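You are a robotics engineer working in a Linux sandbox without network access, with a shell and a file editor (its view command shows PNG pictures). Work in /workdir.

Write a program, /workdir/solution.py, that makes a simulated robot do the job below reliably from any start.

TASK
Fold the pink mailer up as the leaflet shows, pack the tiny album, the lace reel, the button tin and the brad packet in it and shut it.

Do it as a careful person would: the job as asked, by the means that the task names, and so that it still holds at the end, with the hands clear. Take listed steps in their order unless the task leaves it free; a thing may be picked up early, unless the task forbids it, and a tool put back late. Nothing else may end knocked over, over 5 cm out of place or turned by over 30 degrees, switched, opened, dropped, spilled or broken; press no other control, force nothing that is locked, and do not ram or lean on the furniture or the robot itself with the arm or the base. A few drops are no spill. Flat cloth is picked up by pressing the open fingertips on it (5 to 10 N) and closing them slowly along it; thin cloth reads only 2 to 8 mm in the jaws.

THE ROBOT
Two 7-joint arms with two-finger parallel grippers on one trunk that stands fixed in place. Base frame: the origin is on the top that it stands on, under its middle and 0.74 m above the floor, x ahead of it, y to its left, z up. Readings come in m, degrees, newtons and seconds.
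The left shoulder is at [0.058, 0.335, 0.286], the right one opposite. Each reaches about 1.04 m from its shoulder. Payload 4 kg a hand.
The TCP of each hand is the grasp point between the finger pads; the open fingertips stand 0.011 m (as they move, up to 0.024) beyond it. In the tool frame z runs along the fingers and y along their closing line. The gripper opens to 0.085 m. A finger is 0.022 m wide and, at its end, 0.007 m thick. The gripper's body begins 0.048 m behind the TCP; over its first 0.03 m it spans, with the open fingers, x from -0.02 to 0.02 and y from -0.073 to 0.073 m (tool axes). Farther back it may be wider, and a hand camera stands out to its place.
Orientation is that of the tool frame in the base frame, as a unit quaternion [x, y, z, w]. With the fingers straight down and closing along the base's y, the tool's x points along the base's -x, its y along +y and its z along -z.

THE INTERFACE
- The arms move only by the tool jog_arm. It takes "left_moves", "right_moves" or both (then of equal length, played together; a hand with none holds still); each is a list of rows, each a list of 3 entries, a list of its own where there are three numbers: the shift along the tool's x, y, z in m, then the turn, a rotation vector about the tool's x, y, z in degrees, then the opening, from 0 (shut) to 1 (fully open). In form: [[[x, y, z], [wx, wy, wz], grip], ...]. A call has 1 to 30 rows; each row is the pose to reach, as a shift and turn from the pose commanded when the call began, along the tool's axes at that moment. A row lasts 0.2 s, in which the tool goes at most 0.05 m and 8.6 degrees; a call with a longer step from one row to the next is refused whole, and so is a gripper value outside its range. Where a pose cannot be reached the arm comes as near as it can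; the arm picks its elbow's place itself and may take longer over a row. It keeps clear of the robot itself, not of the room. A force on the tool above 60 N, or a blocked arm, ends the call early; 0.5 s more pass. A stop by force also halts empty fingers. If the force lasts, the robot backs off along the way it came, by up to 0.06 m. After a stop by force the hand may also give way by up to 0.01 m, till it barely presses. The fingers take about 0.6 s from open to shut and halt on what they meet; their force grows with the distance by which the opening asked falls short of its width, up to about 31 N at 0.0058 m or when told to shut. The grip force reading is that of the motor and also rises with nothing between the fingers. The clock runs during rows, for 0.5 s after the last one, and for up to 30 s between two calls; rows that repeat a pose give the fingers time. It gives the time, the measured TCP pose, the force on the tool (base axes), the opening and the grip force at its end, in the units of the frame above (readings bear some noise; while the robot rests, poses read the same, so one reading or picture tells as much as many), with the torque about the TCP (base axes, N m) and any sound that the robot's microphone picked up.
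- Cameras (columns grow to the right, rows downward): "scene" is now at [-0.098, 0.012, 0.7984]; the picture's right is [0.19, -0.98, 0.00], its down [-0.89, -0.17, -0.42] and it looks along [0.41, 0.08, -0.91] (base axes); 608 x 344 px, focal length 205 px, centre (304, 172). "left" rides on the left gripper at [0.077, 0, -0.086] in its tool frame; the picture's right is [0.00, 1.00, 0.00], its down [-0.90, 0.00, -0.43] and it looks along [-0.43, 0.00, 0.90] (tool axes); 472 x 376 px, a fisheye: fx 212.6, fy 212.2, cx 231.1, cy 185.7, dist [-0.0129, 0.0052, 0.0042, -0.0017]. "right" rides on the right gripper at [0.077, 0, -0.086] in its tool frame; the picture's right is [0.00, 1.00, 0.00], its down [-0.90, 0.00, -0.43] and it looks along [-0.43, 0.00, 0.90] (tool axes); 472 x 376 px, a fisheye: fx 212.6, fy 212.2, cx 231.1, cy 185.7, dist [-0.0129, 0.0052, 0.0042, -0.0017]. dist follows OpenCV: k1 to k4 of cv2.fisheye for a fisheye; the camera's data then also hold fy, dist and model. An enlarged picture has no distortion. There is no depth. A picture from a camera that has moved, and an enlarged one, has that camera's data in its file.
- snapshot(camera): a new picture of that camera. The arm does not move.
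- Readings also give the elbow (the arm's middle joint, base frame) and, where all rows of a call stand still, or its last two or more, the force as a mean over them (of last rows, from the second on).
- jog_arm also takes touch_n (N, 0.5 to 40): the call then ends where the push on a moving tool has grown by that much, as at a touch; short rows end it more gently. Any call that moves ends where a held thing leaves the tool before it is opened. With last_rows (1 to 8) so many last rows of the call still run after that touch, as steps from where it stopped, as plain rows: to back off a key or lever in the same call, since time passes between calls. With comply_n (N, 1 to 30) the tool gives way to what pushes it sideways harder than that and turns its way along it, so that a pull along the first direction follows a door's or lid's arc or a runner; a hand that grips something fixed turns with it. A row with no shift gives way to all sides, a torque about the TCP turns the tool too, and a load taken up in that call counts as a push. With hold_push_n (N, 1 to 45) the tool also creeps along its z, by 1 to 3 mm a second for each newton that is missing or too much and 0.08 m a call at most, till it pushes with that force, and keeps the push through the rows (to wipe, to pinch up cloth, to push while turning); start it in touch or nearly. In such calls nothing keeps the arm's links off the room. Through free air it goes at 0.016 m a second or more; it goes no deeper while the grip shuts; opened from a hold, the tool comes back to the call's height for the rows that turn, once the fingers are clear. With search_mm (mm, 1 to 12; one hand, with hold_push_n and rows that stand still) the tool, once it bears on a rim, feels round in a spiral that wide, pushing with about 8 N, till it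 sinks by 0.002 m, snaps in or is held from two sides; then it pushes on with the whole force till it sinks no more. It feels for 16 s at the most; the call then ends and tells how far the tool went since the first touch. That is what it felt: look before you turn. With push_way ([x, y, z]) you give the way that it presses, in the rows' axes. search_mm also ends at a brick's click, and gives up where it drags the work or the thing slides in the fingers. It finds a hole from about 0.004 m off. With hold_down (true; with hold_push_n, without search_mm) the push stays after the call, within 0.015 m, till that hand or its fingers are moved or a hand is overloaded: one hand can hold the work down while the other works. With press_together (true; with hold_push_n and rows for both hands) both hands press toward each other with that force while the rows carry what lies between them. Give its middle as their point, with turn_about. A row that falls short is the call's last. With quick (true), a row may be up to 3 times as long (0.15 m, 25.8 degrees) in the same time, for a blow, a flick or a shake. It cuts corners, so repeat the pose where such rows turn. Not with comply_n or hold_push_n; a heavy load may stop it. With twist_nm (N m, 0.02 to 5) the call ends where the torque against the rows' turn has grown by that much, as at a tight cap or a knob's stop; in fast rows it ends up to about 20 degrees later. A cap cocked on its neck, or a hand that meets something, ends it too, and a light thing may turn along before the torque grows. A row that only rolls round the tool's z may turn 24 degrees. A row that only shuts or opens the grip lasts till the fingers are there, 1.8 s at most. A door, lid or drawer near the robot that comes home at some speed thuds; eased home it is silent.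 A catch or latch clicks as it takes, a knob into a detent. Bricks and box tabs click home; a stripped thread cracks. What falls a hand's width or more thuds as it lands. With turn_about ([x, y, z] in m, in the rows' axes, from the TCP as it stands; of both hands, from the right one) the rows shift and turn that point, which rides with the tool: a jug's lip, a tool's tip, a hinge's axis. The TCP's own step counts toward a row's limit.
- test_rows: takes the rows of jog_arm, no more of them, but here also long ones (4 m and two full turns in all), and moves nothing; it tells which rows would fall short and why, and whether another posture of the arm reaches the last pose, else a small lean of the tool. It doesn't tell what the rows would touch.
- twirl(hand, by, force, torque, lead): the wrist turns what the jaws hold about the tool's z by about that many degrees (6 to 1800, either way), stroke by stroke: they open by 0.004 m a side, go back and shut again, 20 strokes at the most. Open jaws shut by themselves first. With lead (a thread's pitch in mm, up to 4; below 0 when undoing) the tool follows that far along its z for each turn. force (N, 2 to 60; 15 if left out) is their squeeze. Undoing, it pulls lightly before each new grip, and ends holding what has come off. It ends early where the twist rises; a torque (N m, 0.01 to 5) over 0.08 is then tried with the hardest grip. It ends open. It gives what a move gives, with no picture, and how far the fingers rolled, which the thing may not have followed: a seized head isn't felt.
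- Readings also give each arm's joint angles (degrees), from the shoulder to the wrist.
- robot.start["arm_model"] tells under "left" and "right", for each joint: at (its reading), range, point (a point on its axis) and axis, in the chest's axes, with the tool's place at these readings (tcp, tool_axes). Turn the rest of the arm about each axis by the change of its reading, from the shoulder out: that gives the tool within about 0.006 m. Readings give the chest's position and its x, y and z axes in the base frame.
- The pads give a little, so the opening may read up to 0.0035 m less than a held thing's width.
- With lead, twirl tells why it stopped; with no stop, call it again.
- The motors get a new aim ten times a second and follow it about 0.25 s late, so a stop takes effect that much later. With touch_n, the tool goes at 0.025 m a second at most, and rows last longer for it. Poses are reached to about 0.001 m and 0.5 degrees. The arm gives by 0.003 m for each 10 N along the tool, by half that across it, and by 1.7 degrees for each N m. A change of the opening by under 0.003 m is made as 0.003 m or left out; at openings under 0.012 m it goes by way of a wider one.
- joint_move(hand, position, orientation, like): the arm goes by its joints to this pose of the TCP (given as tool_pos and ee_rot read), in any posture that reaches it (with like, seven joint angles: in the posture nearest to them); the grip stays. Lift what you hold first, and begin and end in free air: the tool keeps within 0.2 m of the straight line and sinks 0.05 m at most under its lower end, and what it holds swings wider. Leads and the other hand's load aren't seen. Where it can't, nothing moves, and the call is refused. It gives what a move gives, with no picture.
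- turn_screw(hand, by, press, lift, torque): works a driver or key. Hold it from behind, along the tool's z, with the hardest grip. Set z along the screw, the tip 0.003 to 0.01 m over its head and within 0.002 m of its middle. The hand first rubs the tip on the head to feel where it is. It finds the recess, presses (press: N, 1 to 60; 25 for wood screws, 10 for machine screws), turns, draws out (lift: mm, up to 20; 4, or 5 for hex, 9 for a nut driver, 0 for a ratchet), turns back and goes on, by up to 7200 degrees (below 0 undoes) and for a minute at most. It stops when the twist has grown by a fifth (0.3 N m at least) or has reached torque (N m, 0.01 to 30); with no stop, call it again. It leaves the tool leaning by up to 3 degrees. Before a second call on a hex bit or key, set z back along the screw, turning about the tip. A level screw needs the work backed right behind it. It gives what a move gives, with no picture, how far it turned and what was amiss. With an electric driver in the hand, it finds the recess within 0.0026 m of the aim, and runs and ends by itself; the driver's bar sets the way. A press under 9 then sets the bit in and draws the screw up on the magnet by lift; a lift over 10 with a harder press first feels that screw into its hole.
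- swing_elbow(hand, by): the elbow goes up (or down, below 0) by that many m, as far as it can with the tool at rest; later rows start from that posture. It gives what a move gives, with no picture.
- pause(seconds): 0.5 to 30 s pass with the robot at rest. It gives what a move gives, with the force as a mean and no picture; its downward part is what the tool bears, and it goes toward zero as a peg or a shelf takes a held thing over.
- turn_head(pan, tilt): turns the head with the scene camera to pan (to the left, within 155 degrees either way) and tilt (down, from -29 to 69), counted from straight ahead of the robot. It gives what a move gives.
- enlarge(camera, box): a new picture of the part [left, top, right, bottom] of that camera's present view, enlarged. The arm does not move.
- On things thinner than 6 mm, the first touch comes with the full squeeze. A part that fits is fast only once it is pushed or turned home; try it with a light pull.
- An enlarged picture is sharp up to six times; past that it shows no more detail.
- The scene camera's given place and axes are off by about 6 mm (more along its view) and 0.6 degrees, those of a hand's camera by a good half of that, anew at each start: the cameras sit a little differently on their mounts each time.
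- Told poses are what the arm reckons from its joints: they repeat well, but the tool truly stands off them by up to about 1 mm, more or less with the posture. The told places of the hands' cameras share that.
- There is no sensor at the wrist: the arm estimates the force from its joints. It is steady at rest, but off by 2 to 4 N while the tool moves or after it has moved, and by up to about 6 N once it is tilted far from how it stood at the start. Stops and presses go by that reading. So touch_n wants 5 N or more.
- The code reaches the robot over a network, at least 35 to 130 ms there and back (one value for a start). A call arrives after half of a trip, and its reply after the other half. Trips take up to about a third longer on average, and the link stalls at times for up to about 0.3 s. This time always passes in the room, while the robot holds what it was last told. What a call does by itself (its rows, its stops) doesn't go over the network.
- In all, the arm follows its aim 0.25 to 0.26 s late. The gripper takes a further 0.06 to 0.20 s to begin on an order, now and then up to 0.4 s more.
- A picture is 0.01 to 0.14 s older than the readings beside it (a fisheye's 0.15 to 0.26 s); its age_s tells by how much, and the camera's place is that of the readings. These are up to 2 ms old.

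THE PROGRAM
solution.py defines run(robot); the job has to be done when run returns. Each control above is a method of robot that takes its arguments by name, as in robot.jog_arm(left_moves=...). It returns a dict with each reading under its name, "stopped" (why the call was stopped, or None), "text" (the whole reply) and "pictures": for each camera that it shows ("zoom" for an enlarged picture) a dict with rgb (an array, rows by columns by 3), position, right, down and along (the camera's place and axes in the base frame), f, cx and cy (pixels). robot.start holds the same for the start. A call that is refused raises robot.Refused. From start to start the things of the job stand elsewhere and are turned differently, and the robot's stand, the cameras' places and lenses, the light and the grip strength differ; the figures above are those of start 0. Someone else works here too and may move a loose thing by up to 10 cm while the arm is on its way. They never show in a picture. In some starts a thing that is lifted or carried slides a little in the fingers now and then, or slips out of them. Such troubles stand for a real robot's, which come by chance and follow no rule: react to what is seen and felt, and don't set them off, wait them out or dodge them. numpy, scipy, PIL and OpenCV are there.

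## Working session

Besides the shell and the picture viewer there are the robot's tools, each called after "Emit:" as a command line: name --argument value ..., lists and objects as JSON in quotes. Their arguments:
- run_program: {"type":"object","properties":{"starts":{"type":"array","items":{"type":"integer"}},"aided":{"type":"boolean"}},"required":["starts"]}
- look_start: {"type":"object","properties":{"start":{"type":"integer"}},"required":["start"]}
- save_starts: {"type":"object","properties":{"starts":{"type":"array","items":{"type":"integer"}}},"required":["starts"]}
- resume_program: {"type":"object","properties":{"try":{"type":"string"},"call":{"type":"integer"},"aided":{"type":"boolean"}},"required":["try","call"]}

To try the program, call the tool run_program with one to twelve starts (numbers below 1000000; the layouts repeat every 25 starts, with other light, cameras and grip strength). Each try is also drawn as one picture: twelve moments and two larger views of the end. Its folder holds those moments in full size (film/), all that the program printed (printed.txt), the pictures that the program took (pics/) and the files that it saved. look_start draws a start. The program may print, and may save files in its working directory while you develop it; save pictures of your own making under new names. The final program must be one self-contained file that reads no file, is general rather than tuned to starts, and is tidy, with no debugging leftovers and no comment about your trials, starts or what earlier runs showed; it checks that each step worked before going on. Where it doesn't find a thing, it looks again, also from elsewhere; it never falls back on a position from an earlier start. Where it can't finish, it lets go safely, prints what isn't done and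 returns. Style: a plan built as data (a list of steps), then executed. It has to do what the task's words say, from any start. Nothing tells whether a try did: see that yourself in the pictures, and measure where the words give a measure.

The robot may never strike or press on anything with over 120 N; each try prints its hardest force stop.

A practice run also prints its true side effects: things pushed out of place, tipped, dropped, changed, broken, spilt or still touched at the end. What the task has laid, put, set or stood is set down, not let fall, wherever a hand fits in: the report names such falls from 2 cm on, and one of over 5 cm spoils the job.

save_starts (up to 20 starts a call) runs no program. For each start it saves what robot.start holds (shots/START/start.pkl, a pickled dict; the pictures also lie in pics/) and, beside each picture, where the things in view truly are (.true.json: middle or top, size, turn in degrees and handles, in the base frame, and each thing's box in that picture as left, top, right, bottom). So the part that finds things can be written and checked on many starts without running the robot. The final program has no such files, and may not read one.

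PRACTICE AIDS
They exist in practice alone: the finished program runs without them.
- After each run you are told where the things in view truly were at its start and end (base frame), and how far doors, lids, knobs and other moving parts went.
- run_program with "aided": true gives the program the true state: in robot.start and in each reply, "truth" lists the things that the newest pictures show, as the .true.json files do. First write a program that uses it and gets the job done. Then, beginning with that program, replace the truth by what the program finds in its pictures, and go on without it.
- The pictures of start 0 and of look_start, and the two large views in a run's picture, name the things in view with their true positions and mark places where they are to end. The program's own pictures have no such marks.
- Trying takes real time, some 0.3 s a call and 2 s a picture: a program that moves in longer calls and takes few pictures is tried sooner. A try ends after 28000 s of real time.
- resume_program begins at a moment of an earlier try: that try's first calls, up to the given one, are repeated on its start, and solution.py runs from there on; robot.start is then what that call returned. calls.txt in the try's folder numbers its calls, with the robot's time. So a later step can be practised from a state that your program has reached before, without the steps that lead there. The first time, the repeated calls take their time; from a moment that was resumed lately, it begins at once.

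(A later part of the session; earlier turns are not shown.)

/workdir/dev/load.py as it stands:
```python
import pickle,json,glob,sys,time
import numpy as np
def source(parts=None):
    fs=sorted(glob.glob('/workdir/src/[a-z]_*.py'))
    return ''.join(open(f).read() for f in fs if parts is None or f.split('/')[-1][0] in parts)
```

```bash
cd /workdir; cat src/f_strokes.py src/c_mailer.py
```

```text
# ---------------------------------------------------------------- strokes, in the mailer's frame
# Each begins and ends in free air. s is the side that the hand works from: -1 left, 1 right.
# A crease springs back by about half, so flaps are folded far past their place and held there a moment.

ROLL_AT = 2.0


@dataclass
class Move:
    poses: list
    step: float = 48.0      # the longest way in a row
    dwell: float = 0.0      # seconds of rest afterwards
    press: float = 0.0      # if given, the hand bears down with this force all the while


def hook(crease, out, length, camera, end, slant=0 * X):
    """Presses a pad on the cut edge of a flat flap and lifts it by that, so that it stays off the table."""
    def at(angle, beyond, z=0.0):
        tip = arc(crease, out, angle, length + beyond) + UP * (z + 11 * sin(norm(slant)))
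        return tool(tip, camera, 40, out * 8 + slant, pad=out)

    return [Move([at(0, 12, 60), at(0, 7, 6)]), Move([at(0, 6, 2), at(0, 6)], 3),
            Move([at(0, -11)] * 2 + [at(a, -11) for a in span(5, end, 5)], 5),
            Move([at(a, -11) for a in span(end, 60, 10)] + [at(55, 12), at(50, 32), at(50, 32, 40)], 20)]


def push_front_wall(s, x, aside, outward, start, end, dwell):
    def at(angle, radius=50):
        lean = s * X * aside - Y * max(outward, np.interp(angle, [60, 130], [22, 0]))
        normal = arc(0 * X, -Y, angle - 90, 1)
        return touching(tool(arc(vec(s * x, -66.5, 1.5), -Y, angle, radius) + normal * 1.5, s * X, 0, lean), normal)

    outside = at(start).shifted(-Y * 25)
    return [Move([outside.shifted(UP * 70), outside]), Move([at(a) for a in span(start, end, 10)], 20, dwell),
            Move([at(a) for a in span(end, 70, 15)] + [at(70, 100)])]


def push_back_wall(s, start, end, dwell, leave):
    """Comes in from the side, under the lid where it hangs over the table's edge, and sweeps it up clear of the wing."""
    def at(angle):
        up, back = arc(0 * X, Y, angle, 1), arc(0 * X, Y, angle - 90, 1)
        rise, tilt = np.interp(angle, [0, 45, 100, 150], [0, 18, 35, 20]), np.interp(angle, [0, 45, 90, 150], [-22, 10, 25, 62])
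        body = (s * X * cos(rise) + up * sin(rise)) * cos(tilt) + back * sin(tilt)
        touch = vec(s * 80, 66.5, 1.5) + up * np.interp(angle, [25, 90, 125], [155, 100, 52]) + back * 1.5
        return touching(aimed(touch, -body, back), back)

    before, after = at(start).shifted(s * X * 100), at(leave).shifted(s * X * 100)
    return [Move([before.shifted(UP * max(20, 60 - before.tip[2])), before]),
            Move([at(a) for a in span(start, end, 8)], dwell=dwell),
            Move([at(a) for a in span(end, leave, 10)] + [after, after.shifted(UP * 30 + s * X * 20)])]


def swing(s, w, angle):
    """For a flap on an upright crease of the front (w = -1) or back (1): the way it points and the way it moves."""
    return s * X * cos(angle) - w * Y * sin(angle), -s * X * sin(angle) - w * Y * cos(angle)


def fold_ear(s, w):
    """The hand turns with the ear, so that its flat side passes the lid and the other ear."""
    def at(angle, radius=42, z=14):
        along, ahead = swing(s, w, angle)
        if w > 0:
            lean = s * X * np.interp(angle, [0, 60, 150], [45, 40, 16]) - Y * np.interp(angle, [0, 90, 150], [0, 10, 20])
            z += np.interp(angle, [40, 120], [18, 0])
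        else:
            lean = s * X * 8 - ahead * 10
        camera = swing(s, 1, np.interp(angle, [0, 90], [0, 90]))[0]
        return touching(tool(vec(s * 105, w * 66.5, z) + along * radius - ahead * 2, camera, 0, lean), -ahead)

    start, entry = (-40, [at(-40, 110, 70), at(-40, 110)]) if w > 0 else (-68, [at(-68, 42, 105)])
    return [Move(entry + [at(a) for a in span(start, 155, 15)], dwell=3),
            Move([at(a) for a in span(155, 60, 15)] + [at(60, 42, 60), at(60, 60, 100)])]


def latch_side_wall(s):
    """Squeezes the inner wall against the outer one, leans over, and presses the ridge with the palm.

    A tight grip sets the tabs over their slots; once they are started, a looser one lets them slide home and click.
    """
    def at(gap, z, lean=36, x=105.0):
        pose = tool(vec(s * x, ROLL_AT, z), -Y, gap, -Y * lean)
        return pose.shifted(pose.R[:, 2] * 18)

    closing = [at(36, 49, 6, 92.5), at(28, 46, 6, 96.5), at(20, 44, 6, 100.5), at(14, 43, 6), at(14, 43, 6), at(14, 43)]
    push = [Move([at(14, 28)] * 6 + [at(0, 28)] * 4, press=15), Move([at(0, 28)] * 9 + [at(8, 28)] * 7, press=44)]
    return [Move(closing), Move([at(14, 28)], 4), *push, *push, Move([at(8, 44)] + [at(36, 52)] * 3 + [at(36, 145)])]


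def roll_side_wall(s):
    """Stands the side up and rolls its inner wall over the ears."""
    out = s * X

    def lift(angle):
        lean = out * np.interp(angle, [30, 100], [45, 22]) - Y * np.interp(angle, [20, 70], [0, 6])
        return tool(arc(vec(s * 108.4, ROLL_AT, 0), out, angle, 112), -Y, 0, lean, pad=-out, back=9)

    def roll(angle, gap):
        touch = arc(vec(s * 105, ROLL_AT, 70), out, angle, 45) + arc(0 * X, out, angle - 90, 3)
        lean = out * np.interp(angle, [90, 180, 230], [25, 5, 0]) - Y * 6
        return tool(touch, -Y, gap, lean, pad=-out, back=9 * np.clip(2 * sin(angle), 0, 1))

    outside = lift(8.3).shifted(out * 45)
    rolling = ((140, 0), (155, 10), (160, 35), (165, 62), (185, 62), (200, 60), (215, 54), (228, 46))
    return [Move([outside.shifted(UP * 60), outside]),
            Move([lift(a) for a in span(8.3, 105, 7)], 22),
            Move([roll(*state) for state in rolling], 10)] + latch_side_wall(s)


def reroll_side_wall(s):
    """For a side that has sprung open again: the outer finger stands it up, then the inner one sweeps the inner wall down."""
    def at(angle, lean, gap):
        return tool(arc(vec(s * 110, ROLL_AT, 0), s * X, angle, 56), -Y, gap, s * X * lean - Y * 6, pad=s * X)

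    states = ((25, 55, 85), (60, 42, 85), (90, 25, 70), (90, 0, 44))
    outside = at(*states[0]).shifted(s * X * 30)
    return [Move([outside.shifted(UP * 80), outside]), Move([at(*state) for state in states], 12)] + latch_side_wall(s)


def on_lid(lid, from_tuck=0.0):
    """A point on the lid's middle line, this far short of the tuck's crease; the lid stands upright at 0 and is shut at 90."""
    return vec(0, 66.5, 66.5) + lid_way(lid) * (129.7 - from_tuck)


def lid_way(angle):
    return UP * cos(angle) - Y * sin(angle)


def bend_tuck(s):
    """Pinches the tuck from the side and twists it about its crease."""
    def at(angle, gap, beside=0):
        return aimed(on_lid(-3) + lid_way(angle) * 30 + s * X * (64 + beside), -s * X, -lid_way(angle), gap)

    return [Move([at(0, 40, 70), at(0, 40)] + [at(0, 0)] * 4 + [at(a, 0) for a in span(0, 122, 7)]),
            Move([at(a, 0) for a in span(122, 65, 7)] + [at(65, 30)] * 3 + [at(65, 30, 110)])]


def fold_wing(s, lid):
    """Pushes low down and far out, so that the wing's crease yields before the lid's; the lid still gives a little."""
    def at(angle, beyond=0):
        along, ahead = swing(s, 1, angle)
        radius, height = np.interp(angle, [0, 90, 130], [49, 46, 44]) + beyond, np.interp(angle, [60, 130], [44, 55])
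        tipped = turn(X, lid + np.interp(angle, [0, 30, 70, 110], [0, 8, 8, 0]))
        lean = s * X * np.interp(angle, [0, 90], [30, 45]) - Y * np.interp(angle, [0, 90, 150], [0, 10 + lid / 2, 30 + lid / 2])
        return tool(vec(s * 97, 66.5, 66.5) + tipped @ (UP * height + along * radius - ahead * 13), s * X, 0, lean)

    return [Move([at(-45, 65)] + [at(a) for a in span(-45, 176, 12)], dwell=4),
            Move([at(a) for a in span(176, 60, 12)] + [at(60, 55)])]


def shut_lid(s):
    """Tips the lid forward, straddles its corner to bend the tuck behind the front wall, and pushes it home."""
    def rear_pad(lid, from_tuck, gap, lean):
        return tool(on_lid(lid, from_tuck) + lid_way(lid - 90) * 1.5 - s * X * 25, s * X, gap, Y * lean, pad=Y)

    def straddle(lid, tuck, on_tuck):
        rear = on_lid(lid, 45) + lid_way(lid - 90) * 1.5
        front = on_lid(lid) + lid_way(lid + tuck) * on_tuck + lid_way(lid + tuck - 90) * 1.5
        lean = np.degrees(np.arctan2(rear[2] - front[2], rear[1] - front[1]))
        return tool((rear + front) / 2 - s * X * 25, s * X, norm(rear - front), -Y * lean)

    first, last = rear_pad(-16, 25, 85, 20), rear_pad(93, 30, 65, 8)
    return [Move([first.shifted(UP * 95), first]),
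            Move([rear_pad(a, 25, 85, 20) for a in span(-16, 32, 6)], 15),
            Move([straddle(32, 63, 45)], 8),
            Move([straddle(a, 63, 42) for a in span(32, 45, 5)]
                 + [straddle(45, a, np.interp(a, [60, 110], [42, 33])) for a in span(63, 110, 5)], 15),
            Move([straddle(a, 110, 33) for a in span(50, 73, 5)]
                 + [rear_pad(72, 45, 56, -10), rear_pad(72, 40, 65, 0)] + [rear_pad(a, 30, 65, 8) for a in span(73, 93, 5)], 6),
            Move([last.shifted(UP * 100)], 25)]


def pinch_front_wall(s, lean, gap):
    return tool(vec(s * 35, -66.5, 33), s * X, gap, s * X * lean)


@functools.cache
def holders(x, y, ways, leans):
    """Shut fingers just over flat card, to hold the mailer down, leaning these ways by these angles."""
    return [touching(tool(vec(x, y, CARD + 1), toward(way), 0, toward(way) * lean), UP) for lean in leans for way in ways]


def wall_holder(s, camera):
    """The lower pad of a slanted hand just over a finished side wall."""
    return tool(vec(s * 106, 0, 71), camera, 35, s * X * 55, pad=-s * X)


def set_in(slot, camera, lean, gap, z=0.0):
    """The grip on a good that lies at its slot, or this far over it."""
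    return tool(vec(*slot, CARD + GRIP_HEIGHT + z), camera, gap, -Y * lean)


# ---------------------------------------------------------------- the plan

@dataclass
class Way:
    """One way to do a step: a stroke, the poses in which the other hand may hold, and what it needs of the table.

    `when` names a panel and the range of its angle that the stroke is made for.
    """
    moves: list
    holders: list = field(default_factory=list)
    on_table: list = field(default_factory=list)
    off_table: list = field(default_factory=list)
    grip: tuple = None
    when: tuple = ("floor", -1, 1)
    last_resort: bool = False

    def suits(self, angles):
        panel, low, high = self.when
        return low <= angles[panel] < high

    @property
    def poses(self):
        return [pose for move in self.moves for pose in move.poses]


@dataclass
class Step:
    """A fold is done once its panels stand at their `least` angles, from which they may then sag by `slack`.

    `leaves` are the angles that it should leave, and `mishaps` others that it may.
    A packing step is done once its good lies in the mailer.
    """
    name: str
    ways: list
    least: dict = field(default_factory=dict)
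    leaves: dict = field(default_factory=dict)
    slack: float = 8.0
    good: str = None
    needed: bool = True
    mishaps: tuple = ()


def make_plan(first):
    """The steps in the leaflet's order; `first` is the side that goes first."""
    both = (first, -first)

    def near_back(s):
        return holders(s * 45, 50, (90, 45, 135, 0, 180), (16, 33))

    def inside(s, x=52, y=-8):
        return holders(s * x, y, (90 - s * 90,), (10, 22))

    @functools.cache
    def on_wall(s):
        return [wall_holder(s, Y), wall_holder(s, -Y)]

    def beyond_edge(s):
        return [(s * 70, 130), (s * 280, 130)]

    def ears(wall, angle):
        return {f"{side} {wall} ear": angle for side in SIDES.values()}

    front_pushes = ((60, 15, 0), (60, 10, 25), (50, 35, 12), (10, 0, 0), (10, 0, 28))
    plan = [
        Step("hook the front wall up",
             [Way(hook(vec(s * x, -66.5, 0), -Y, 65, c * X, 110, s * X * slant), near_back(s), last_resort=slant > 0)
              for x, slant in ((45, 0), (75, 13)) for s in both for c in both],
             {"front wall": 36}, {"front wall": 52}),
        Step("fold the front wall",
             [Way(push_front_wall(-s, *push, 30, 172, 5), near_back(s)) for push in front_pushes for s in both],
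             {"front wall": 82}, {"front wall": 92, **ears("front", -40)}, 25),
        Step("lift the back wall",
             [Way(push_back_wall(s, -18, 100, 0, 15), inside(-s, 30, -10), [], beyond_edge(s)) for s in both], {"back wall": 28}, {"back wall": 42}),
        Step("fold the back wall",
             [Way(push_back_wall(s, 10, 158, 22, 60), holders(-s * 212, 0, (90 + s * 90, 90, -90), (8, 25)),
                  [(-s * 212, 20)], beyond_edge(s)) for s in both],
             {"back wall": 82}, {"back wall": 90, "lid": -3, **ears("back", -12)}, 25),
    ]
    for s in both:
        for w, wall in ((1, "back"), (-1, "front")):
            ear = f"{SIDES[s]} {wall} ear"
            plan.append(Step(f"fold the {ear} in", [Way(fold_ear(s, w), inside(-s))], {ear: 62}, {ear: 88}))
    plan += [
        Step("square the front wall", [Way(push_front_wall(s, 60, 15, 0, 60, 102, 0.5), inside(-s)) for s in both],
             {"front wall": 86}, {"front wall": 90}, needed=False),
    ]
    for s in both:
        outer, top, inner = (f"{SIDES[s]} {part}" for part in ("outer wall", "wall top", "inner wall"))
        flap = [(s * 244, 0)]
        plan += [
            Step(f"hook the {inner} up", [Way(hook(vec(s * 176.6, 0, 0), s * X, 68, -Y, 60), inside(-s), flap)], {inner: 14}, {inner: 24}),
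            Step(f"roll the {SIDES[s]} side in",
                 [Way(roll_side_wall(s), inside(-s), when=(inner, -90, 50)), Way(reroll_side_wall(s), inside(-s), when=(inner, 50, 180))],
                 {outer: 84, top: 65}, dict.fromkeys((outer, top, inner, "front wall", "back wall"), 89),
                 mishaps=({outer: 50, top: 37, inner: 70}, {outer: 14, top: 10, inner: 75})),
        ]
    for name, good in GOODS.items():
        stops = ((good.slot[0], -45), CARRY_HEIGHT + 10), (good.slot, CARRY_HEIGHT), (good.slot, 0)
        ways = [Way([Move([set_in(spot, c * Y, lean, good.width + 7, z) for spot, z in stops])], grip=(c, lean))
                for c, lean in good.grips]
        plan.append(Step(f"pack the {name}", ways, good=name))
    plan.append(Step("bend the tuck", [Way(bend_tuck(s), on_wall(-s)) for s in both], {"tuck": 50}, {"tuck": 63}))
    for s in both:
        wing = f"{SIDES[s]} wing"
        ways = [Way(fold_wing(s, lid), on_wall(-s), when=("lid", low, high)) for lid, low, high in ((0, -90, 8), (15, 8, 22), (29, 22, 180))]
        plan.append(Step(f"fold the {wing} in", ways, {wing: 83}, {wing: 91}))
    plan.append(Step("shut the lid", [Way(shut_lid(s), on_wall(-s)) for s in both], {"lid": 86, "tuck": 78}, {"lid": 91, "tuck": 90}))
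    return plan


# ---------------------------------------------------------------- the mailer

CARD = 3.0


def both_halves(half):
    return half + [(-x, y) for x, y in half[::-1]]


def make_panels():
    """For each panel: the panel it hangs on, a point of its crease, the way it lies from there, and its flat outline."""
    panels = {
        "floor": (None, (0, 0), Y, both_halves([(108.4, -66.5), (108.4, 66.5)])),
        "front wall": ("floor", (0, -66.5), -Y,
                       both_halves([(106.5, -66.5), (106.5, -131.5), (11, -131.5), (8, -124), (1, -121)])),
        "back wall": ("floor", (0, 66.5), Y, both_halves([(106.5, 66.5), (106.5, 131.5)])),
        "lid": ("back wall", (0, 131.5), Y, both_halves([(98.5, 131.5), (98.5, 262)])),
        "tuck": ("lid", (0, 261.2), Y, both_halves([(93, 261.2), (93, 300), (90, 311), (82, 318.5), (71, 321.5)])),
    }
    ear = [(105, 69.5), (165, 69.5), (168.3, 73), (168.3, 113.5), (144, 127), (105, 130)]
    wing = [(97, 134), (107, 136), (117, 140.5), (129, 151), (141, 166.5), (153.7, 189.5), (153.7, 236), (97, 256.5)]
    for s, side in SIDES.items():
        for name, parent, crease, outline in (
                ("front ear", "front wall", 105, [(x, -y) for x, y in ear]),
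                ("back ear", "back wall", 105, ear),
                ("outer wall", "floor", 108.4, [(108.4, -68), (173.2, -68), (173.2, 68), (108.4, 68)]),
                ("wall top", side + " outer wall", 173.2, [(173.2, -64), (180, -64), (180, 64), (173.2, 64)]),
                ("inner wall", side + " wall top", 180, [(180, -64), (244.5, -61), (244.5, 61), (180, 64)]),
                ("wing", "lid", 97, wing)):
            panels[f"{side} {name}"] = (parent, (s * crease, 0), s * X, [(s * x, y) for x, y in outline])
    return panels


def rim_of(outline, step=7.0):
    """Points along an outline, counter-clockwise, with their outward directions; corners have none."""
    corners = flat_points(outline)
    if np.cross(corners, np.roll(corners, -1, 0))[:, 2].sum() < 0:
        corners = corners[::-1]
    points, outward = [], []
    for a, b in zip(corners, np.roll(corners, -1, 0)):
        for t in span(0, 1, step / norm(b - a))[:-1]:
            points.append(a + (b - a) * t)
            outward.append(np.cross(unit(b - a), UP) * (t > 0))
    return np.array(points), np.array(outward)


def face_of(outline, step=18.0):
    """Points spread over the inside of an outline."""
    outline = np.float32(outline)
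    points = plane(*(span(a + 3, b - 3, step) for a, b in zip(outline.min(0), outline.max(0)))).reshape(-1, 3)
    return points[[cv2.pointPolygonTest(outline, (x, y), True) > 2 for x, y, _ in points]]


PANELS = make_panels()
RIMS = {name: rim_of(panel[3]) for name, panel in PANELS.items()}
FACES = {name: face_of(panel[3]) for name, panel in PANELS.items()}
HINGES = np.array([np.cross(panel[2], UP) for panel in PANELS.values()])
FLAT = dict.fromkeys(PANELS, 0.0)


def swing_range(name):
    """The angles at which a panel can be met."""
    return {"ear": (-72, 124), "wing": (-28, 124), "tuck": (-8, 120), "lid": (-16, 92)}.get(name.split()[-1], (-2, 114))


def folded(angles):
    """The turns and the shifts, one for each panel, that bring its flat points to their place in the mailer's frame."""
    folds = Rotation.from_rotvec(HINGES * np.radians([angles[name] for name in PANELS])[:, None]).as_matrix()
    frames = {None: (np.eye(3), UP * CARD / 2)}
    for fold, (name, (parent, crease, _, _)) in zip(folds, PANELS.items()):
        (R, t), crease = frames[parent], vec(*crease, 0)
        frames[name] = (R @ fold, t + R @ (crease - fold @ crease))
    return tuple(np.array([frames[name][k] for name in PANELS]) for k in (0, 1))


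def cloud(angles, names=PANELS):
    """Points all over the named panels, in the mailer's frame."""
    return np.concatenate([FACES[name] @ R.T + t for R, t, name in zip(*folded(angles), PANELS) if name in names])


def outline_cloud(angles):
    return np.concatenate([RIMS[name][0][::4] @ R.T + t for R, t, name in zip(*folded(angles), PANELS)])
```

```bash
cd /workdir; ls runs/104_start268 runs/104_start268/pics | tail -40; tail -30 runs/104_start268/printed.txt; cat dev/aid.py dev/build.py
```

```text
234_zoom.json
234_zoom.png
251_zoom.json
251_zoom.png
254_zoom.json
254_zoom.png
255_scene.json
255_scene.png
256_zoom.json
256_zoom.png
257_zoom.json
257_zoom.png
258_zoom.json
258_zoom.png
259_zoom.json
259_zoom.png
262_zoom.json
262_zoom.png
263_scene.json
263_scene.png
264_zoom.json
264_zoom.png
265_zoom.json
265_zoom.png
266_zoom.json
266_zoom.png
267_zoom.json
267_zoom.png
270_zoom.json
270_zoom.png
271_scene.json
271_scene.png
272_zoom.json
272_zoom.png
273_zoom.json
273_zoom.png
274_zoom.json
274_zoom.png
275_zoom.json
275_zoom.png
#96 t=272 DRAG r44 to [439, -301, -80] miss 1
#96 t=321 flbei L48 w0 -> 86 moved [1, 0, 0] bw=86 lbe=86 rfe=-43 rbe=-26
#123 t=339 flfei L43 w0 -> 87 moved [0, 0, 0] bw=86 lfe=87 lbe=86 rfe=-43 rbe=-26
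#128 t=379 frbei R48 w0 -> 86 moved [1, -3, 0] bw=85 lfe=87 lbe=86 rbe=86
#141 t=395 frfei R26 w0 -> 88 moved [0, -1, 0] bw=85 lfe=87 lbe=86 rfe=87 rbe=86
#146 t=433 hliwu L90 w0 -> 20 moved [1, 1, 0] bw=85 liw=23 rfe=87 rbe=86
   heard 171 click, click
#161 t=474 rlsi L40 w0 -> 90 moved [4, 0, -1] bw=88 liw=86 rfe=87 rbe=86
#177 t=500 DRAG r47 to [420, -1, -100] miss 3
#177 t=534 hriwu R25 w0 -> 22 moved [1, 0, 0] bw=88 lwt=93 liw=86 riw=24
   heard 212 click, click
#202 t=583 rrsi R22 w0 -> 88 moved [4, -2, 1] lwt=93 liw=87 riw=86
   good 220 tiny album scene not seen
   good 222 tiny album scene not seen
   good 223 tiny album scene not seen
   good 224 tiny album scene not seen
   good 225 tiny album scene not seen
   good 228 tiny album scene not seen
   good 230 tiny album scene not seen
   good 231 tiny album scene not seen
   good 232 tiny album scene not seen
   good 233 tiny album scene not seen
   good 236 tiny album scene not seen
   good 238 tiny album scene not seen
   good 239 tiny album scene not seen
   good 240 tiny album scene not seen
   good 241 tiny album scene not seen
#218 t=598 pack the tiny album False [ 40.2 132.2] 31
Stopped: the tiny album is not to be seen.
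Not done: pack the tiny album; pack the lace reel; pack the button tin; pack the brad packet; bend the tuck; fold the left wing in; fold the right wing in; shut the lid


# ================= development harness
import pickle, os, time as _time
_T = {}; _FRESH = []; _N = [0]; _LOG = []
_call = Hands.call
def _c(self, name, **a):
    _N[0] += 1
    try: r = _call(self, name, **a)
    except self.robot.Refused as x:
        _N[0] -= 1; print('   REFUSED', name, str(x)[:200]); raise
    if r.get('truth') and r.get('pictures') and name in ('snapshot', 'enlarge'):
        _FRESH[:] = []
        for t in r['truth']:
            n = t['name'].replace('pink mailer ', '').replace('lid wing', 'wing').replace('tuck flap', 'tuck'); _T[n] = t; _FRESH.append(n)
    if r.get('heard'): print('   heard', _N[0], str(r['heard'])[:50])
    if VERB and name == 'jog_arm':
        for h in HANDS:
            if h + '_moves' in a and (len(a[h + '_moves']) <= 2 or 'hold_push_n' in a) and norm(np.array(r[h + '_ft_force'])) > 12: print('        F', _N[0], np.round(r[h + '_ft_force']).tolist(), 'z %.1f' % self.measured(h).tip[2], 'w %.1f' % self.width(h), (r['stopped'] or '')[:60])
    if name == 'joint_move':
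        h = a['hand']; d = norm(self.measured(h).p - 1000 * np.array(a['position'])); F = norm(np.array(r[h + '_ft_force']))
        if d > 4 or F > 12: print('   flight', _N[0], h, 'miss %.0f force %.0f' % (d, F))
    if r.get('stopped') and 'left the tool' not in r['stopped']: print('   stopped', _N[0], name, r['stopped'][:160])
    for k in r:
        if 'out of reach' in k: print('   reach', _N[0], k[:120], str(r[k])[:160])
    return r
Hands.call = _c
def true_place():
    V = {'front wall': (0, -66.5), 'back wall': (0, 66.4), 'right outer wall': (108.4, 0), 'left outer wall': (-108.4, 0)}
    A = [(0, 0)]; B = [_T['pink mailer']['centre'][:2]]
    for n in _FRESH:
        if n in V: A.append(V[n]); B.append(_T[n]['pivot'][:2])
    A = np.array(A); B = np.array(B) * 1000; a = A - A.mean(0); c = B - B.mean(0)
    th = np.degrees(np.arctan2((a[:, 0] * c[:, 1] - a[:, 1] * c[:, 0]).sum(), (a * c).sum())) if len(A) > 3 else _T['pink mailer']['yaw']
    return vec(*(B.mean(0) - turn(UP, th)[:2, :2] @ A.mean(0)), th)
def true_goods(mailer):
    out = {}
    for k in GOODS:
        if k in _T:
            t = _T[k]; p = vec(1000 * t['centre'][0], 1000 * t['centre'][1], t['yaw'] + (90 if k == 'tiny album' else 0))
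            z = 1000 * t['centre'][2] - GOODS[k].height / 2
            inside = mailer is not None and (abs(uncarry(mailer, p * vec(1, 1, 0))[:2]) < (95, 60)).all()
            out[k] = Spot(p, CARD if inside else (4 if z > 2 else 0), bool(inside))
    return out
def short(n): return ''.join(w[0] for w in n.split() if w != 'the')
_SHOTS = []
_picture = Eyes.picture
def _p(self, data, camera):
    p = _picture(self, data, camera)
    _SHOTS.append(dict(data=dict(data), camera=camera, mount=self.mounts[camera].copy(), gains=self.gains[camera], joints={h: self.hands.joints(h) for h in HANDS},
                       truth={k: _T[k] for k in _FRESH}, place=true_place() if 'pink mailer' in _FRESH else None, n=_N[0]))
    return p
Eyes.picture = _p
def dump(kind, **k):
    with open('log.pkl', 'ab') as f: pickle.dump(dict(kind=kind, shots=list(_SHOTS), all_truth=dict(_T), **k), f)
    _SHOTS.clear()
_track, _goods, _cal = Eyes.track, Eyes.check_good, Eyes.calibrate
def track(self, place, angles, step=None):
    _SHOTS.clear()
    if MODE == 'truth':
        self.zoom(carry(place, outline_cloud(angles)), 40)
        seen = true_place(), {n: _T[n]['now'] if n in _FRESH and 'now' in _T[n] else (step.leaves.get(n, angles[n]) if step and ('roll' not in step.name or True) else (dict(zip(step.leaves, (52, 37, 70))).get(n, angles[n]) if step else angles[n])) for n in angles}
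    else: seen = _track(self, place, angles, step)
    if len(_SHOTS) > 1: print('   track', _N[0], 'took', len(_SHOTS), 'pictures')
    dump('track', place=place, angles=angles, step=step and step.name, seen=seen, overview=self.overview.data)
    if MODE != 'truth' and 'pink mailer' in _T:
        if seen is None: print('   track: none', _N[0])
        else:
            e = seen[0] - true_place(); e[2] = wrap(e[2])
            off = ' '.join(f"{short(n)} {seen[1][n]:.0f}/{_T[n]['now']:.0f}" for n in _FRESH if n in angles and 'now' in _T[n] and abs(seen[1][n] - _T[n]['now']) > (7 if step and n in step.least else 20) and step)
            if norm(e * vec(1, 1, 2)) > 4 or off: print('   track', _N[0], 'error', e.round(1), off)
    return seen
def check_good(self, k, spot, table, mailer, camera='scene'):
    seen = _goods(self, k, spot, table, mailer, camera); t = true_goods(None).get(k)
    if seen is None: print('   good', _N[0], k, camera, 'not seen')
    elif t and k in _FRESH:
        e = seen.place - t.place; e[2] = 0 if GOODS[k].round else (e[2] + 90) % 180 - 90
        if norm(e * vec(1, 1, .5)) > (3 if camera != 'scene' else 6): print('   good', _N[0], k, camera, 'error', e.round(1))
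    dump('good', name=k, spot=vars(spot), mailer=mailer, camera=camera, seen=seen and vars(seen), white=table.white, woody=table.woody)
    return seen
def calibrate(self, place, view_from):
    _SHOTS.clear(); p = _cal(self, place, view_from); dump('cal', seen=p)
    if 'pink mailer' in _T: e = p - true_place(); e[2] = wrap(e[2]); print('calibrated: error', e.round(1), 'mount', self.mounts['scene'].round(1))
    return p
Eyes.track, Eyes.check_good, Eyes.calibrate = track, check_good, calibrate
_count = [0]
class _Stop(Exception): pass
_settle, _fold, _drag, _pack = Job.settle, Job.fold, Job.drag, Job.pack
def settle(self, step):
    hold = self.holding and (self.holding.hand, vars(self.holding.pose))
    tab = dict(vars(self.planner.table))
    with open(f'state_{_N[0]}.pkl', 'wb') as f:
        pickle.dump(dict(place=self.place, angles=self.angles, goods={k: vars(v) for k, v in self.goods.items()}, table=tab, hold=hold, mounts=self.eyes.mounts,
                         first=self.first, passed=self.passed, played=self.played, gains=self.eyes.gains, aim={h: vars(p) for h, p in self.hands.aim.items()}, T=dict(_T), n=_N[0]), f)
    if STOP and STOP in step.name: raise _Stop()
    self._n0 = _N[0]; self._step = step.name; _count[0] += 1
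    if STOP and STOP.isdigit() and _count[0] > int(STOP): raise _Stop()
    return _settle(self, step)
def state(self):
    return ' '.join(f"{short(n)}={_T[n]['now']:.0f}" for n in self.angles if n in _FRESH and abs(_T[n].get('now', 0)) > 2.5 and abs(_T[n]['now'] - 90) > 1.5)
def fold(self, step, choice):
    p0 = self.place
    try: return _fold(self, step, choice)
    finally: print(f"#{self._n0} t={self.hands.now['time_s']:.0f} {short(step.name)} {choice.hand[0].upper()}{choice.room:.0f} w{[w is choice.way for w in step.ways].index(True)} -> {self.angles[list(step.least)[0]]:.0f} moved {(self.place - p0).round().astype(int).tolist()} {state(self)}")
def drag(self, pinch, path, choice):
    try: return _drag(self, pinch, path, choice)
    finally: print(f"#{self._n0} t={self.hands.now['time_s']:.0f} DRAG {choice.hand[0]}{choice.room:.0f} to {path[-1].round().astype(int).tolist()} miss {Planner.distance(self.place, path[-1]):.0f}")
def pack(self, step):
    try: return _pack(self, step)
    finally:
        t = true_goods(self.place).get(step.good)
        print(f"#{self._n0} t={self.hands.now['time_s']:.0f} {step.name} {self.goods[step.good].packed if step.good in self.goods else None}", t and (uncarry(self.place, t.place * vec(1, 1, 0))[:2] - GOODS[step.good].slot).round(1), t and round((t.place[2] - self.place[2] + 90) % 180 - 90))
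Job.settle, Job.fold, Job.drag, Job.pack = settle, fold, drag, pack
_play = Job.play
def play(self, hand, moves):
    if not (VERB and any(v in self._step for v in VERB.split(',')) and len(moves) > 1): return _play(self, hand, moves)
    h = self.hands
    for i, m in enumerate(moves):
        k = CHUNK
        for j in range(0, len(m.poses), k):
            part = m.poses[j:j + k]
            try: _play(self, hand, [Move(part, m.step, m.dwell if j + k >= len(m.poses) else 0, m.press)])
            finally:
                F = turn(UP, self.place[2]).T @ h.now[hand + '_ft_force']; err = uncarry(self.place, h.measured(hand).tip) - part[-1].tip
                self.eyes.zoom(carry(self.place, part[-1].tip[None] * vec(.8, .8, .5)), 75); d = true_place() - self.place
                print(f'      {_N[0]} m{i}.{j} F', F.round().astype(int).tolist(), 'err', err.round().astype(int).tolist(), 'w %.0f' % h.width(hand), 'oF', (turn(UP, self.place[2]).T @ h.now[OTHER[hand] + '_ft_force']).round().astype(int).tolist(), 'otip', uncarry(self.place, h.measured(OTHER[hand]).tip).round().astype(int).tolist(), 'box', (turn(UP, self.place[2]).T @ d).round().astype(int).tolist(), ' '.join(f"{short(n)}={_T[n]['now']:.0f}" for n in self.angles if n in _FRESH and abs(_T[n].get('now', 0)) > 2.5))
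Job.play = play
if RESUME:
    def survey(self):
        s = pickle.load(open(RESUME, 'rb')); _N[0] = CALL or s['n']; _T.update(s['T'])
        self.place, self.angles, self.goods = s['place'], s['angles'], {k: Spot(**v) for k, v in s['goods'].items()}
        self.eyes.mounts = s['mounts']; self.hands.aim = {h: Pose(**p) for h, p in s['aim'].items()}
        self.angles.update(SET)
        self.table = table = Table.__new__(Table); table.leaflet = None; vars(table).update(s['table']); table.bumps = self.hands.bumps
        self.holding = s['hold'] and Hold(s['hold'][0], Pose(**s['hold'][1]), self.hands.joints(s['hold'][0]))
        self.passed = s.get('passed', set()); self.played = {k: [] for k in s.get('played', self.passed)}; self.eyes.gains = s.get('gains', {}); self.first = s['first']; self.plan = make_plan(self.first)
        if self.holding:
            for st in self.plan:
                for w in st.ways:
                    for p in w.holders:
                        if np.allclose(p.p, self.holding.pose.p) and np.allclose(p.R, self.holding.pose.R): self.holding.pose = p
        self.planner = Planner(table, self.eyes.snap('scene').eye, self.goods); self.costs = self.planner.look_ahead(self.plan, self.options)
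    Job.survey = survey
_run = run
def run(robot):
    try: _run(robot)
    except _Stop: print('stopped for the test')
# python3 dev/build.py [truth|vision [stop|-] [run-prefix call]]
exec(open('/workdir/dev/load.py').read())
import os
s=source(); A=sys.argv[1:]
if A:
    res=glob.glob(f'/workdir/runs/{A[2]}*/**/state_{A[3]}.pkl',recursive=True)[0] if len(A)>2 else None
    s+=f"\nMODE={A[0]!r}; STOP={A[1] if len(A)>1 and A[1]!='-' else None!r}; RESUME={res!r}; VERB={os.environ.get('V')!r}; CHUNK={os.environ.get('C',4)}; SET={os.environ.get('SET',{})}; CALL={os.environ.get('N')}; MAX_TRIES={os.environ.get('T',2)}\n"+open('/workdir/dev/aid.py').read()
compile(s,'s','exec'); open('/workdir/solution.py','w').write(s); print(len(s.split('\n')),'lines')
```

View /workdir/runs/104_start268/pics/271_scene.png

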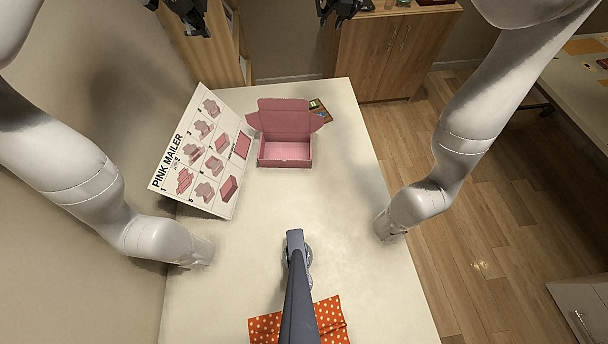

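```bash
cd /workdir; cat src/h_hands.py src/b_arm.py; sed -n '/^class Table/,$p' src/d_vision.py
```

```text
# ---------------------------------------------------------------- moving

class Hands:
    """Moves the hands through poses of the base frame."""

    def __init__(self, robot):
        self.robot, self.now, self.bumps = robot, robot.start, []
        self.aim = {hand: self.measured(hand) for hand in HANDS}

    def call(self, name, **args):
        reply = getattr(self.robot, name)(**args)
        if "left_tool_pos" in reply:
            self.now = reply
        return reply

    def measured(self, hand):
        return Pose(1000 * np.array(self.now[hand + "_tool_pos"]), Rotation.from_quat(self.now[hand + "_ee_rot"]).as_matrix(),
                    min(FULL_GAP, self.width(hand)))

    def width(self, hand):
        return 1000 * self.now[hand + "_width"]

    def load(self, hand):
        """How hard the hand bears down."""
        return self.now[hand + "_ft_force"][2]

    def joints(self, hand):
        return np.array(self.now[hand + "_joint angles"])

    def balls(self, hands=HANDS):
        return np.concatenate([np.c_[arm_balls(hand, self.joints(hand)), ARM_RADII] for hand in hands])

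    def resync(self, hand):
        self.aim[hand] = self.measured(hand).opened(self.aim[hand].gap)

    def go(self, hand, path, step=48.0, **options):
        """Jogs along a path; returns why it stopped short, or None."""
        rows, restarts = rows_through(self.aim[hand], path, step), 0
        while rows:
            start, part, rows = self.aim[hand], rows[:30], rows[30:]
            moves = [[(start.R.T @ (pose.p - start.p) / 1000).tolist(),
                      np.degrees(Rotation.from_matrix(start.R.T @ pose.R).as_rotvec()).tolist(),
                      float(np.clip(pose.gap / FULL_GAP, 0, 1))] for pose in part]
            reply = self.call("jog_arm", **{hand + "_moves": moves}, **options)
            self.aim[hand] = part[-1]
            why = reply["stopped"] or next((key for key in reply if key.startswith(hand + " hand out of reach")), None)
            if why:
                self.resync(hand)
                restarts += 1
                if "left the tool" not in why or restarts > 2 + len(path):
                    return why
                # Card that springs off the fingers reads as a lost grip; the stroke goes on from that row.
                row = int(why.split()[3])
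                rows = rows_through(self.aim[hand], part[row - 1:] + rows, step)
        return None

    def grip(self, hand, gap):
        self.go(hand, [self.aim[hand].opened(gap)])

    def bear_down(self, hand, path, force, stay=False):
        """Presses down with a hand that is nearly in touch, and keeps doing so if it is to stay."""
        self.go(hand, path, hold_push_n=force, hold_down=stay, push_way=(path[0].R.T @ -UP).tolist())

    def shy_from(self, hand, other):
        """Draws away from the other arm's balls if they are too near for the robot to plan a move."""
        lines = arm_balls(hand, self.joints(hand))[:, None] - other
        apart = norm(lines) - ARM_RADII[:, None] - ARM_RADII
        if apart.min() < 18:
            away = unit(lines.reshape(-1, 3)[apart.argmin()] * vec(1, 1, 0))
            self.go(hand, [self.aim[hand].shifted(away * (30 - apart.min()) + UP * 10)])

    def stops_near(self, hand, joints):
        """Postures higher up, farther out and parked, by way of which an arm can get to or from this one."""
        places, _, R = chain(hand, joints)
        here, stops = Pose(places[7], R, 0), [np.r_[PARKED[:6], joints[6]]]
        for way in (UP, unit(vec(0.2, SHOULDER[hand][1] / 330, 0.7))):
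            stops += list(follow(hand, joints[None], [here.shifted(way * d) for d in (50, 100, 160, 220)])[0, 1::2])
        return [q for q in stops if self_room(hand, q) > 0]

    def fly(self, hand, goal, joints, scenery, bulk=0.0):
        """Goes by the joints to a pose in this posture, round the other arm and the scenery.

        scenery tells how far points are from it; bulk is how much a held thing stands out from the fingertips.
        """
        other = arm_balls(OTHER[hand], self.joints(OTHER[hand]))
        self.shy_from(hand, other)
        start, radii = self.joints(hand), ARM_RADII + bulk * (np.arange(len(ARM_RADII)) == 0)

        def cost(a, b):
            track = a + (b - a) * span(0, 1, 4 / max(abs(b - a).max(), 8))[:, None]
            balls = arm_balls(hand, track)
            room = np.min([self_room(hand, track) + 12, gaps(balls, radii, other, ARM_RADII),
                           (np.minimum(scenery(balls), balls[..., 2]) - radii).min(-1)], 0)
            travel = norm(np.diff(balls, axis=0)).max(-1)
            return 150 + travel @ (1 + np.exp(np.minimum((16 - np.minimum(room[1:], room[:-1])) / 5, 12)))

        stops = [start, joints] + self.stops_near(hand, start) + self.stops_near(hand, joints)
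        costs = np.array([[cost(a, b) if i < j else 0 for j, b in enumerate(stops)] for i, a in enumerate(stops)])
        came_from, at = dijkstra(costs, directed=False, indices=1, return_predecessors=True)[1], 0
        while at != 1:
            at = came_from[at]
            if not self.hop(hand, stops[at], goal if at == 1 else None):
                return False
        return True

    def hop(self, hand, joints, pose=None, halvings=3):
        """Goes straight by the joints; in halves where the tool would swing wide or the robot refuses."""
        start = self.joints(hand)
        places, _, R = chain(hand, start + (joints - start) * np.linspace(0, 1, 20)[:, None])
        tcp, pose = places[:, 7], pose or Pose(places[-1, 7], R[-1], 0)
        line = tcp[0] + (tcp[-1] - tcp[0]) * np.linspace(0, 1, 20)[:, None]
        if norm(tcp[:, None] - line).min(1).max() < 175 and tcp[:, 2].min() > min(tcp[0, 2], tcp[-1, 2]) - 35:
            with contextlib.suppress(self.robot.Refused):
                return self.joint_move(hand, joints, pose)
        return (halvings > 0 and self.hop(hand, (start + joints) / 2, None, halvings - 1)
                and self.hop(hand, joints, pose, halvings - 1))

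    def joint_move(self, hand, joints, pose):
        """Tells whether the hand arrived. One that runs into something notes where, and goes back."""
        def attempt(joints, pose):
            reply = self.call("joint_move", hand=hand, position=(pose.p / 1000).tolist(), like=joints.tolist(),
                              orientation=Rotation.from_matrix(pose.R).as_quat().tolist())
            arrived = not reply["stopped"] and norm(self.measured(hand).p - pose.p) < 8
            self.aim[hand] = (pose if arrived else self.measured(hand)).opened(self.aim[hand].gap)
            return arrived

        back = self.joints(hand), self.measured(hand)
        if attempt(joints, pose):
            return True
        here = self.measured(hand)
        self.bumps.append(here.p - here.R[:, 2] * 70 + unit(pose.p - here.p) * 75)
        with contextlib.suppress(self.robot.Refused):
            attempt(*back)
        return False
# ---------------------------------------------------------------- the arms

HANDS = ("left", "right")
OTHER = {"left": "right", "right": "left"}
SHOULDER = {"left": vec(60, 330, 286), "right": vec(60, -330, 286)}
MIRROR = {"left": vec(-1, 1, 1, 1, 1, 1, 1), "right": vec(1, 1, -1, 1, -1, 1, -1)}
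JOINT_LIMIT = vec(175, 126, 175, 145, 175, 117, 175)
UPPER_ARM, FOREARM, HAND = 421.0, 314.0, 309.5
FULL_GAP = 85.0
PARKED, TUCKED, SWUNG_IN = vec(-15, 0, 0, 95, 0, 70, 0), vec(-25, -28, 0, 112, 0, 85, 0), vec(15, 15, 0, 70, 0, 70, 0)

# Balls (x, y, z, radius) that fill a hand, in its tool frame, and the robot's fixed parts, in the base frame.
HAND_BALLS = np.array([(0, 0, 8, 14), (0, 0, -20, 24), (0, 46, -52, 22), (0, -46, -52, 22), (0, 0, -70, 30),
                       (-38, 0, -98, 24), (79, 0, -98, 24), (52, 24, -152, 26), (52, -24, -152, 26),
                       (0, 0, -120, 40), (0, 0, -180, 44), (0, 0, -245, 46), (0, 0, -HAND, 54)], float)
ARM_RADII = np.r_[HAND_BALLS[:, 3], 46, 44, 46, 58, 52, 50, 50]
TRUNK_BALLS = np.array([(10 - z / 4, 0, z, 48 - z / 25) for z in range(40, 760, 60)] + [(-120, 0, 820, 90)], float)
BASE_BALLS = {hand: np.array([(60, SHOULDER[hand][1], z, 55) for z in (40, 100, 160, 220, 286)], float) for hand in HANDS}


def elbow_for(hand, wrist, swivel=0.0):
    """The elbow's place, swung this far from the top about the line from shoulder to wrist."""
    line = wrist - SHOULDER[hand]
    reach, way = norm(line)[..., None], unit(line)
    along = np.clip((UPPER_ARM ** 2 - FOREARM ** 2 + reach ** 2) / (2 * reach), 1 - UPPER_ARM, UPPER_ARM - 1)
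    top = unit(UP - way * way[..., 2:])
    side = top * cos(swivel) + np.cross(way, top) * sin(swivel)
    return SHOULDER[hand] + way * along + side * np.sqrt(UPPER_ARM ** 2 - along ** 2)


def euler_zyz(R, flip):
    a, b, c = np.degrees([np.arctan2(R[1, 2], R[0, 2]), np.arccos(np.clip(R[2, 2], -1, 1)), np.arctan2(R[2, 1], -R[2, 0])])
    return wrap(vec(a + 180, -b, c + 180) if flip else vec(a, b, c))


def joints_for(hand, pose, swivel=0.0, flip=False):
    wrist = pose.p - pose.R[:, 2] * HAND
    elbow = elbow_for(hand, wrist, swivel)
    upper, fore = unit(elbow - SHOULDER[hand]), unit(wrist - elbow)
    hinge = unit(np.cross(upper, fore))
    shoulder, forearm = (np.column_stack([np.cross(hinge, link), hinge, link]) for link in (upper, fore))
    first = min(euler_zyz(shoulder, False), euler_zyz(shoulder, True), key=lambda a: abs(a[2]))
    last = euler_zyz(forearm.T @ pose.R * [-1, -1, 1], flip)
    return np.r_[first, np.degrees(np.arccos(upper @ fore)), last] * MIRROR[hand]


def postures_for(hand, pose):
    return np.array([joints_for(hand, pose, swivel, flip) for flip in (False, True) for swivel in range(-60, 61, 15)])


def chain(hand, joints):
    """The places of the joints and the TCP, the joints' axes and the tool's axes, for arrays of joint angles."""
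    c, s = (f(joints * MIRROR[hand])[..., None] for f in (cos, sin))
    x, y, z, p = (np.broadcast_to(v, joints.shape[:-1] + (3,)) for v in (X, Y, UP, SHOULDER[hand]))
    places, axes = [p], []
    for i, link in enumerate((0, 0, UPPER_ARM, 0, FOREARM, 0, HAND)):
        ci, si = c[..., i, :], s[..., i, :]
        axes.append((y if i % 2 else z) * MIRROR[hand][i])
        if i % 2:
            z, x = ci * z + si * x, ci * x - si * z
        else:
            x, y = ci * x + si * y, ci * y - si * x
        places.append(places[-1] + z * link)
    return np.stack(places, -2), np.stack(axes, -2), np.stack([-x, -y, z], -1)


def follow(hand, joints, rows):
    """The joint angles (posture, row, joint) as the robot jogs through rows with the least joint motion."""
    track = []
    for pose in rows:
        for share in (0.5, 1, 1):
            places, axes, R = chain(hand, joints)
            miss = np.c_[(pose.p - places[:, 7]) / 1000, Rotation.from_matrix(pose.R @ R.transpose(0, 2, 1)).as_rotvec()]
            Jt = np.concatenate([np.cross(axes, places[:, 7:] - places[:, :7]) / 1000, axes], -1)
            push = np.linalg.solve(Jt.transpose(0, 2, 1) @ Jt + 1e-4 * np.eye(6), miss[..., None] * share)
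            joints = joints + np.degrees(Jt @ push)[..., 0]
        track.append(joints)
    return np.stack(track, 1)


def arm_balls(hand, joints):
    """The middles of the balls, of sizes ARM_RADII, that fill an arm."""
    places, _, R = chain(hand, joints)
    elbow, wrist, tcp = (places[..., i, None, :] for i in (3, 5, 7))
    return np.concatenate([tcp + np.einsum("...ij,nj->...ni", R, HAND_BALLS[:, :3]),
                           wrist + (elbow - wrist) * vec(0.25, 0.5, 0.75, 1)[:, None],
                           elbow + (SHOULDER[hand] - elbow) * vec(0.2, 0.45, 0.7)[:, None]], -2)


def gaps(middles, radii, others, other_radii):
    """The least gap between two sets of balls; leading axes broadcast."""
    return (norm(middles[..., :, None, :] - others[..., None, :, :]) - radii[:, None] - other_radii).min((-1, -2))


def self_room(hand, joints):
    """How far an arm is from its joints' stops (3 mm a degree) and from the robot's fixed parts."""
    balls = arm_balls(hand, joints)
    fixed, own = np.r_[TRUNK_BALLS, BASE_BALLS[OTHER[hand]]], BASE_BALLS[hand]
    return np.min([3 * (JOINT_LIMIT - abs(joints)).min(-1), 3 * (abs(joints[..., 3]) - 20),
                   gaps(balls, ARM_RADII, fixed[:, :3], fixed[:, 3]),
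                   gaps(balls[..., :-5, :], ARM_RADII[:-5], own[:, :3], own[:, 3])], 0)


def posture_unease(joints):
    """A small cost for a swung elbow and a turned-over wrist, which take long to get to, and a straight wrist, which drifts."""
    return abs(joints[..., 2]) / 10 + np.maximum(abs(joints[..., 4]) - 80, 0) / 6 + np.maximum(22 - abs(joints[..., 5]), 0)


def rough_arm(hand, tcp, fingers):
    """For arrays of TCPs and finger directions: a quick self_room with the elbow on top, and balls of 48 mm along the arm."""
    wrist = tcp - fingers * HAND
    elbow = elbow_for(hand, wrist)
    reach = norm(wrist - SHOULDER[hand])
    bend = np.degrees(np.arccos(np.clip((unit(wrist - elbow) * fingers).sum(-1), -1, 1)))
    balls = np.stack([tcp - fingers * 170, wrist, (wrist + elbow) / 2, elbow], -2)
    posts = [norm(balls[..., :3, :2]).min(-1) - 98] + [norm(balls[..., :2, :2] - s[:2]).min(-1) - 110 for s in SHOULDER.values()]
    return np.min([reach - 250, 2 * (718 - reach), 3 * (116 - bend)] + posts, 0), balls


class Table:
    """The table's edge beside the flat mailer, the wall behind the table, the leaflet and the other things on it."""
    CELL, CORNER, DEPTH = 5.0, vec(-300, -800), 845.0

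    def __init__(self, picture, place, bumps=()):
        cells = plane(*(c + self.CELL * np.arange(n) for c, n in zip(self.CORNER, (240, 320))))
        pixels = picture.pixels(cells)
        beyond = ndimage.distance_transform_edt(~STENCILS.any(0))
        local = uncarry(place, cells)[..., :2] + 330
        from_mailer = ndimage.map_coordinates(beyond, [local[..., 1], local[..., 0]], order=1, cval=99)
        known = (sample(picture.clear, pixels) > 0.99) & (from_mailer > 8)
        warm = sample(picture.warm, pixels)
        near = known & (from_mailer < 50)
        self.woody = max(np.percentile(warm[near], 40), 0.18) + 0.25
        wood = warm > self.woody
        self.white = np.median([sample(channel, pixels[near & ~wood]) for channel in cv2.split(picture.rgb)], 1)
        self.find_edge(picture, cells, np.where(wood, 1, -1) * known * (norm(cells - place * vec(1, 1, 0)) < 480))
        shade = np.log(sample(picture.rgb[..., 1], pixels) + 1)
        marked = abs(shade - ndimage.median_filter(shade, 7)) > 0.12
        things = ndimage.binary_opening(wood & known, np.ones((2, 2))) | (marked & ndimage.binary_erosion(known, iterations=2))
        things = ndimage.binary_closing(things & (self.inside(cells) > 12), np.ones((9, 9))) & (from_mailer > 4)
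        things = ndimage.binary_opening(ndimage.binary_fill_holes(things), np.ones((5, 5)))
        self.leaflet, self.bumps = find_leaflet(picture), bumps
        things |= self.headroom(cells) < 5
        self.free = self.CELL * (ndimage.distance_transform_edt(~things) - ndimage.distance_transform_edt(things))

    def find_edge(self, picture, cells, votes):
        best = 0
        for out in toward(np.arange(-180, 180, 1.5)):
            profile = np.bincount(np.int32((cells @ out).ravel() / 5 + 300), votes.ravel(), 600)
            before = np.cumsum(profile) - profile
            contrast = np.maximum(profile.sum() - before, 0) * np.maximum(-before, 0)
            if contrast.max() > best:
                best, self.out, self.offset = contrast.max(), out, 5 * (contrast.argmax() - 300)
        along = np.cross(UP, self.out)
        middle = np.mean(cells[votes != 0] @ along)
        for reach in (14, 6):
            marks = span(middle - 450, middle + 450, 6)
            points = self.out * self.offset + along * marks[:, None]
            pixels = picture.pixels(points)
            normals = picture.pixels(points + self.out) - pixels
            offset, inner, outer = picture.step_down(-picture.warm, pixels, unit(normals), reach * norm(normals).mean())
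            good = (inner - outer > 0.25) & (sample(picture.clear, pixels) > 0.5)
            good &= sample(picture.pink, pixels - 8 * normals) < PINK
            if good.sum() < 20:
                raise GiveUp("the table's edge was not found")
            miss = (offset / norm(normals))[good]
            shift, slope = solve(lambda v: v[0] + v[1] * marks[good] / 100 - miss, vec(0, 0), 0, vec(50, 50))[0]
            self.out, self.offset = unit(self.out - along * slope / 100), self.offset + shift
            along = np.cross(UP, self.out)

    def inside(self, points):
        """How far points lie within the edge."""
        return self.offset - points @ self.out

    def clearance(self, points):
        """How far points lie over the table or beside it."""
        return np.hypot(np.maximum(points[..., 2], 0), np.minimum(self.inside(points), 0))

    def headroom(self, points):
        """How far points lie from what is tall: the wall, the leaflet and whatever an arm has run into."""
        room = self.DEPTH - self.inside(points)
        if self.leaflet is not None:
            x, y, z = np.moveaxis(uncarry(self.leaflet, points), -1, 0)
            beyond = np.max([z * cos(EASEL_LEAN) - (y + EASEL[1]) * sin(EASEL_LEAN), y - EASEL[1], z - EASEL[2], 0 * z], 0)
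            room = np.minimum(room, np.hypot(beyond, np.maximum(abs(x) - EASEL[0], 0)))
        for bump in self.bumps:
            room = np.minimum(room, norm(points - bump))
        return room

    def arm_room(self, balls):
        return (self.headroom(balls) - ARM_RADII).min(-1)

    def room(self, points):
        """How far points on the table lie from the other things."""
        i, j = np.moveaxis(np.int32((points[..., :2] - self.CORNER) / self.CELL + 0.5), -1, 0)
        return self.free[np.clip(i, 0, self.free.shape[0] - 1), np.clip(j, 0, self.free.shape[1] - 1)]
```

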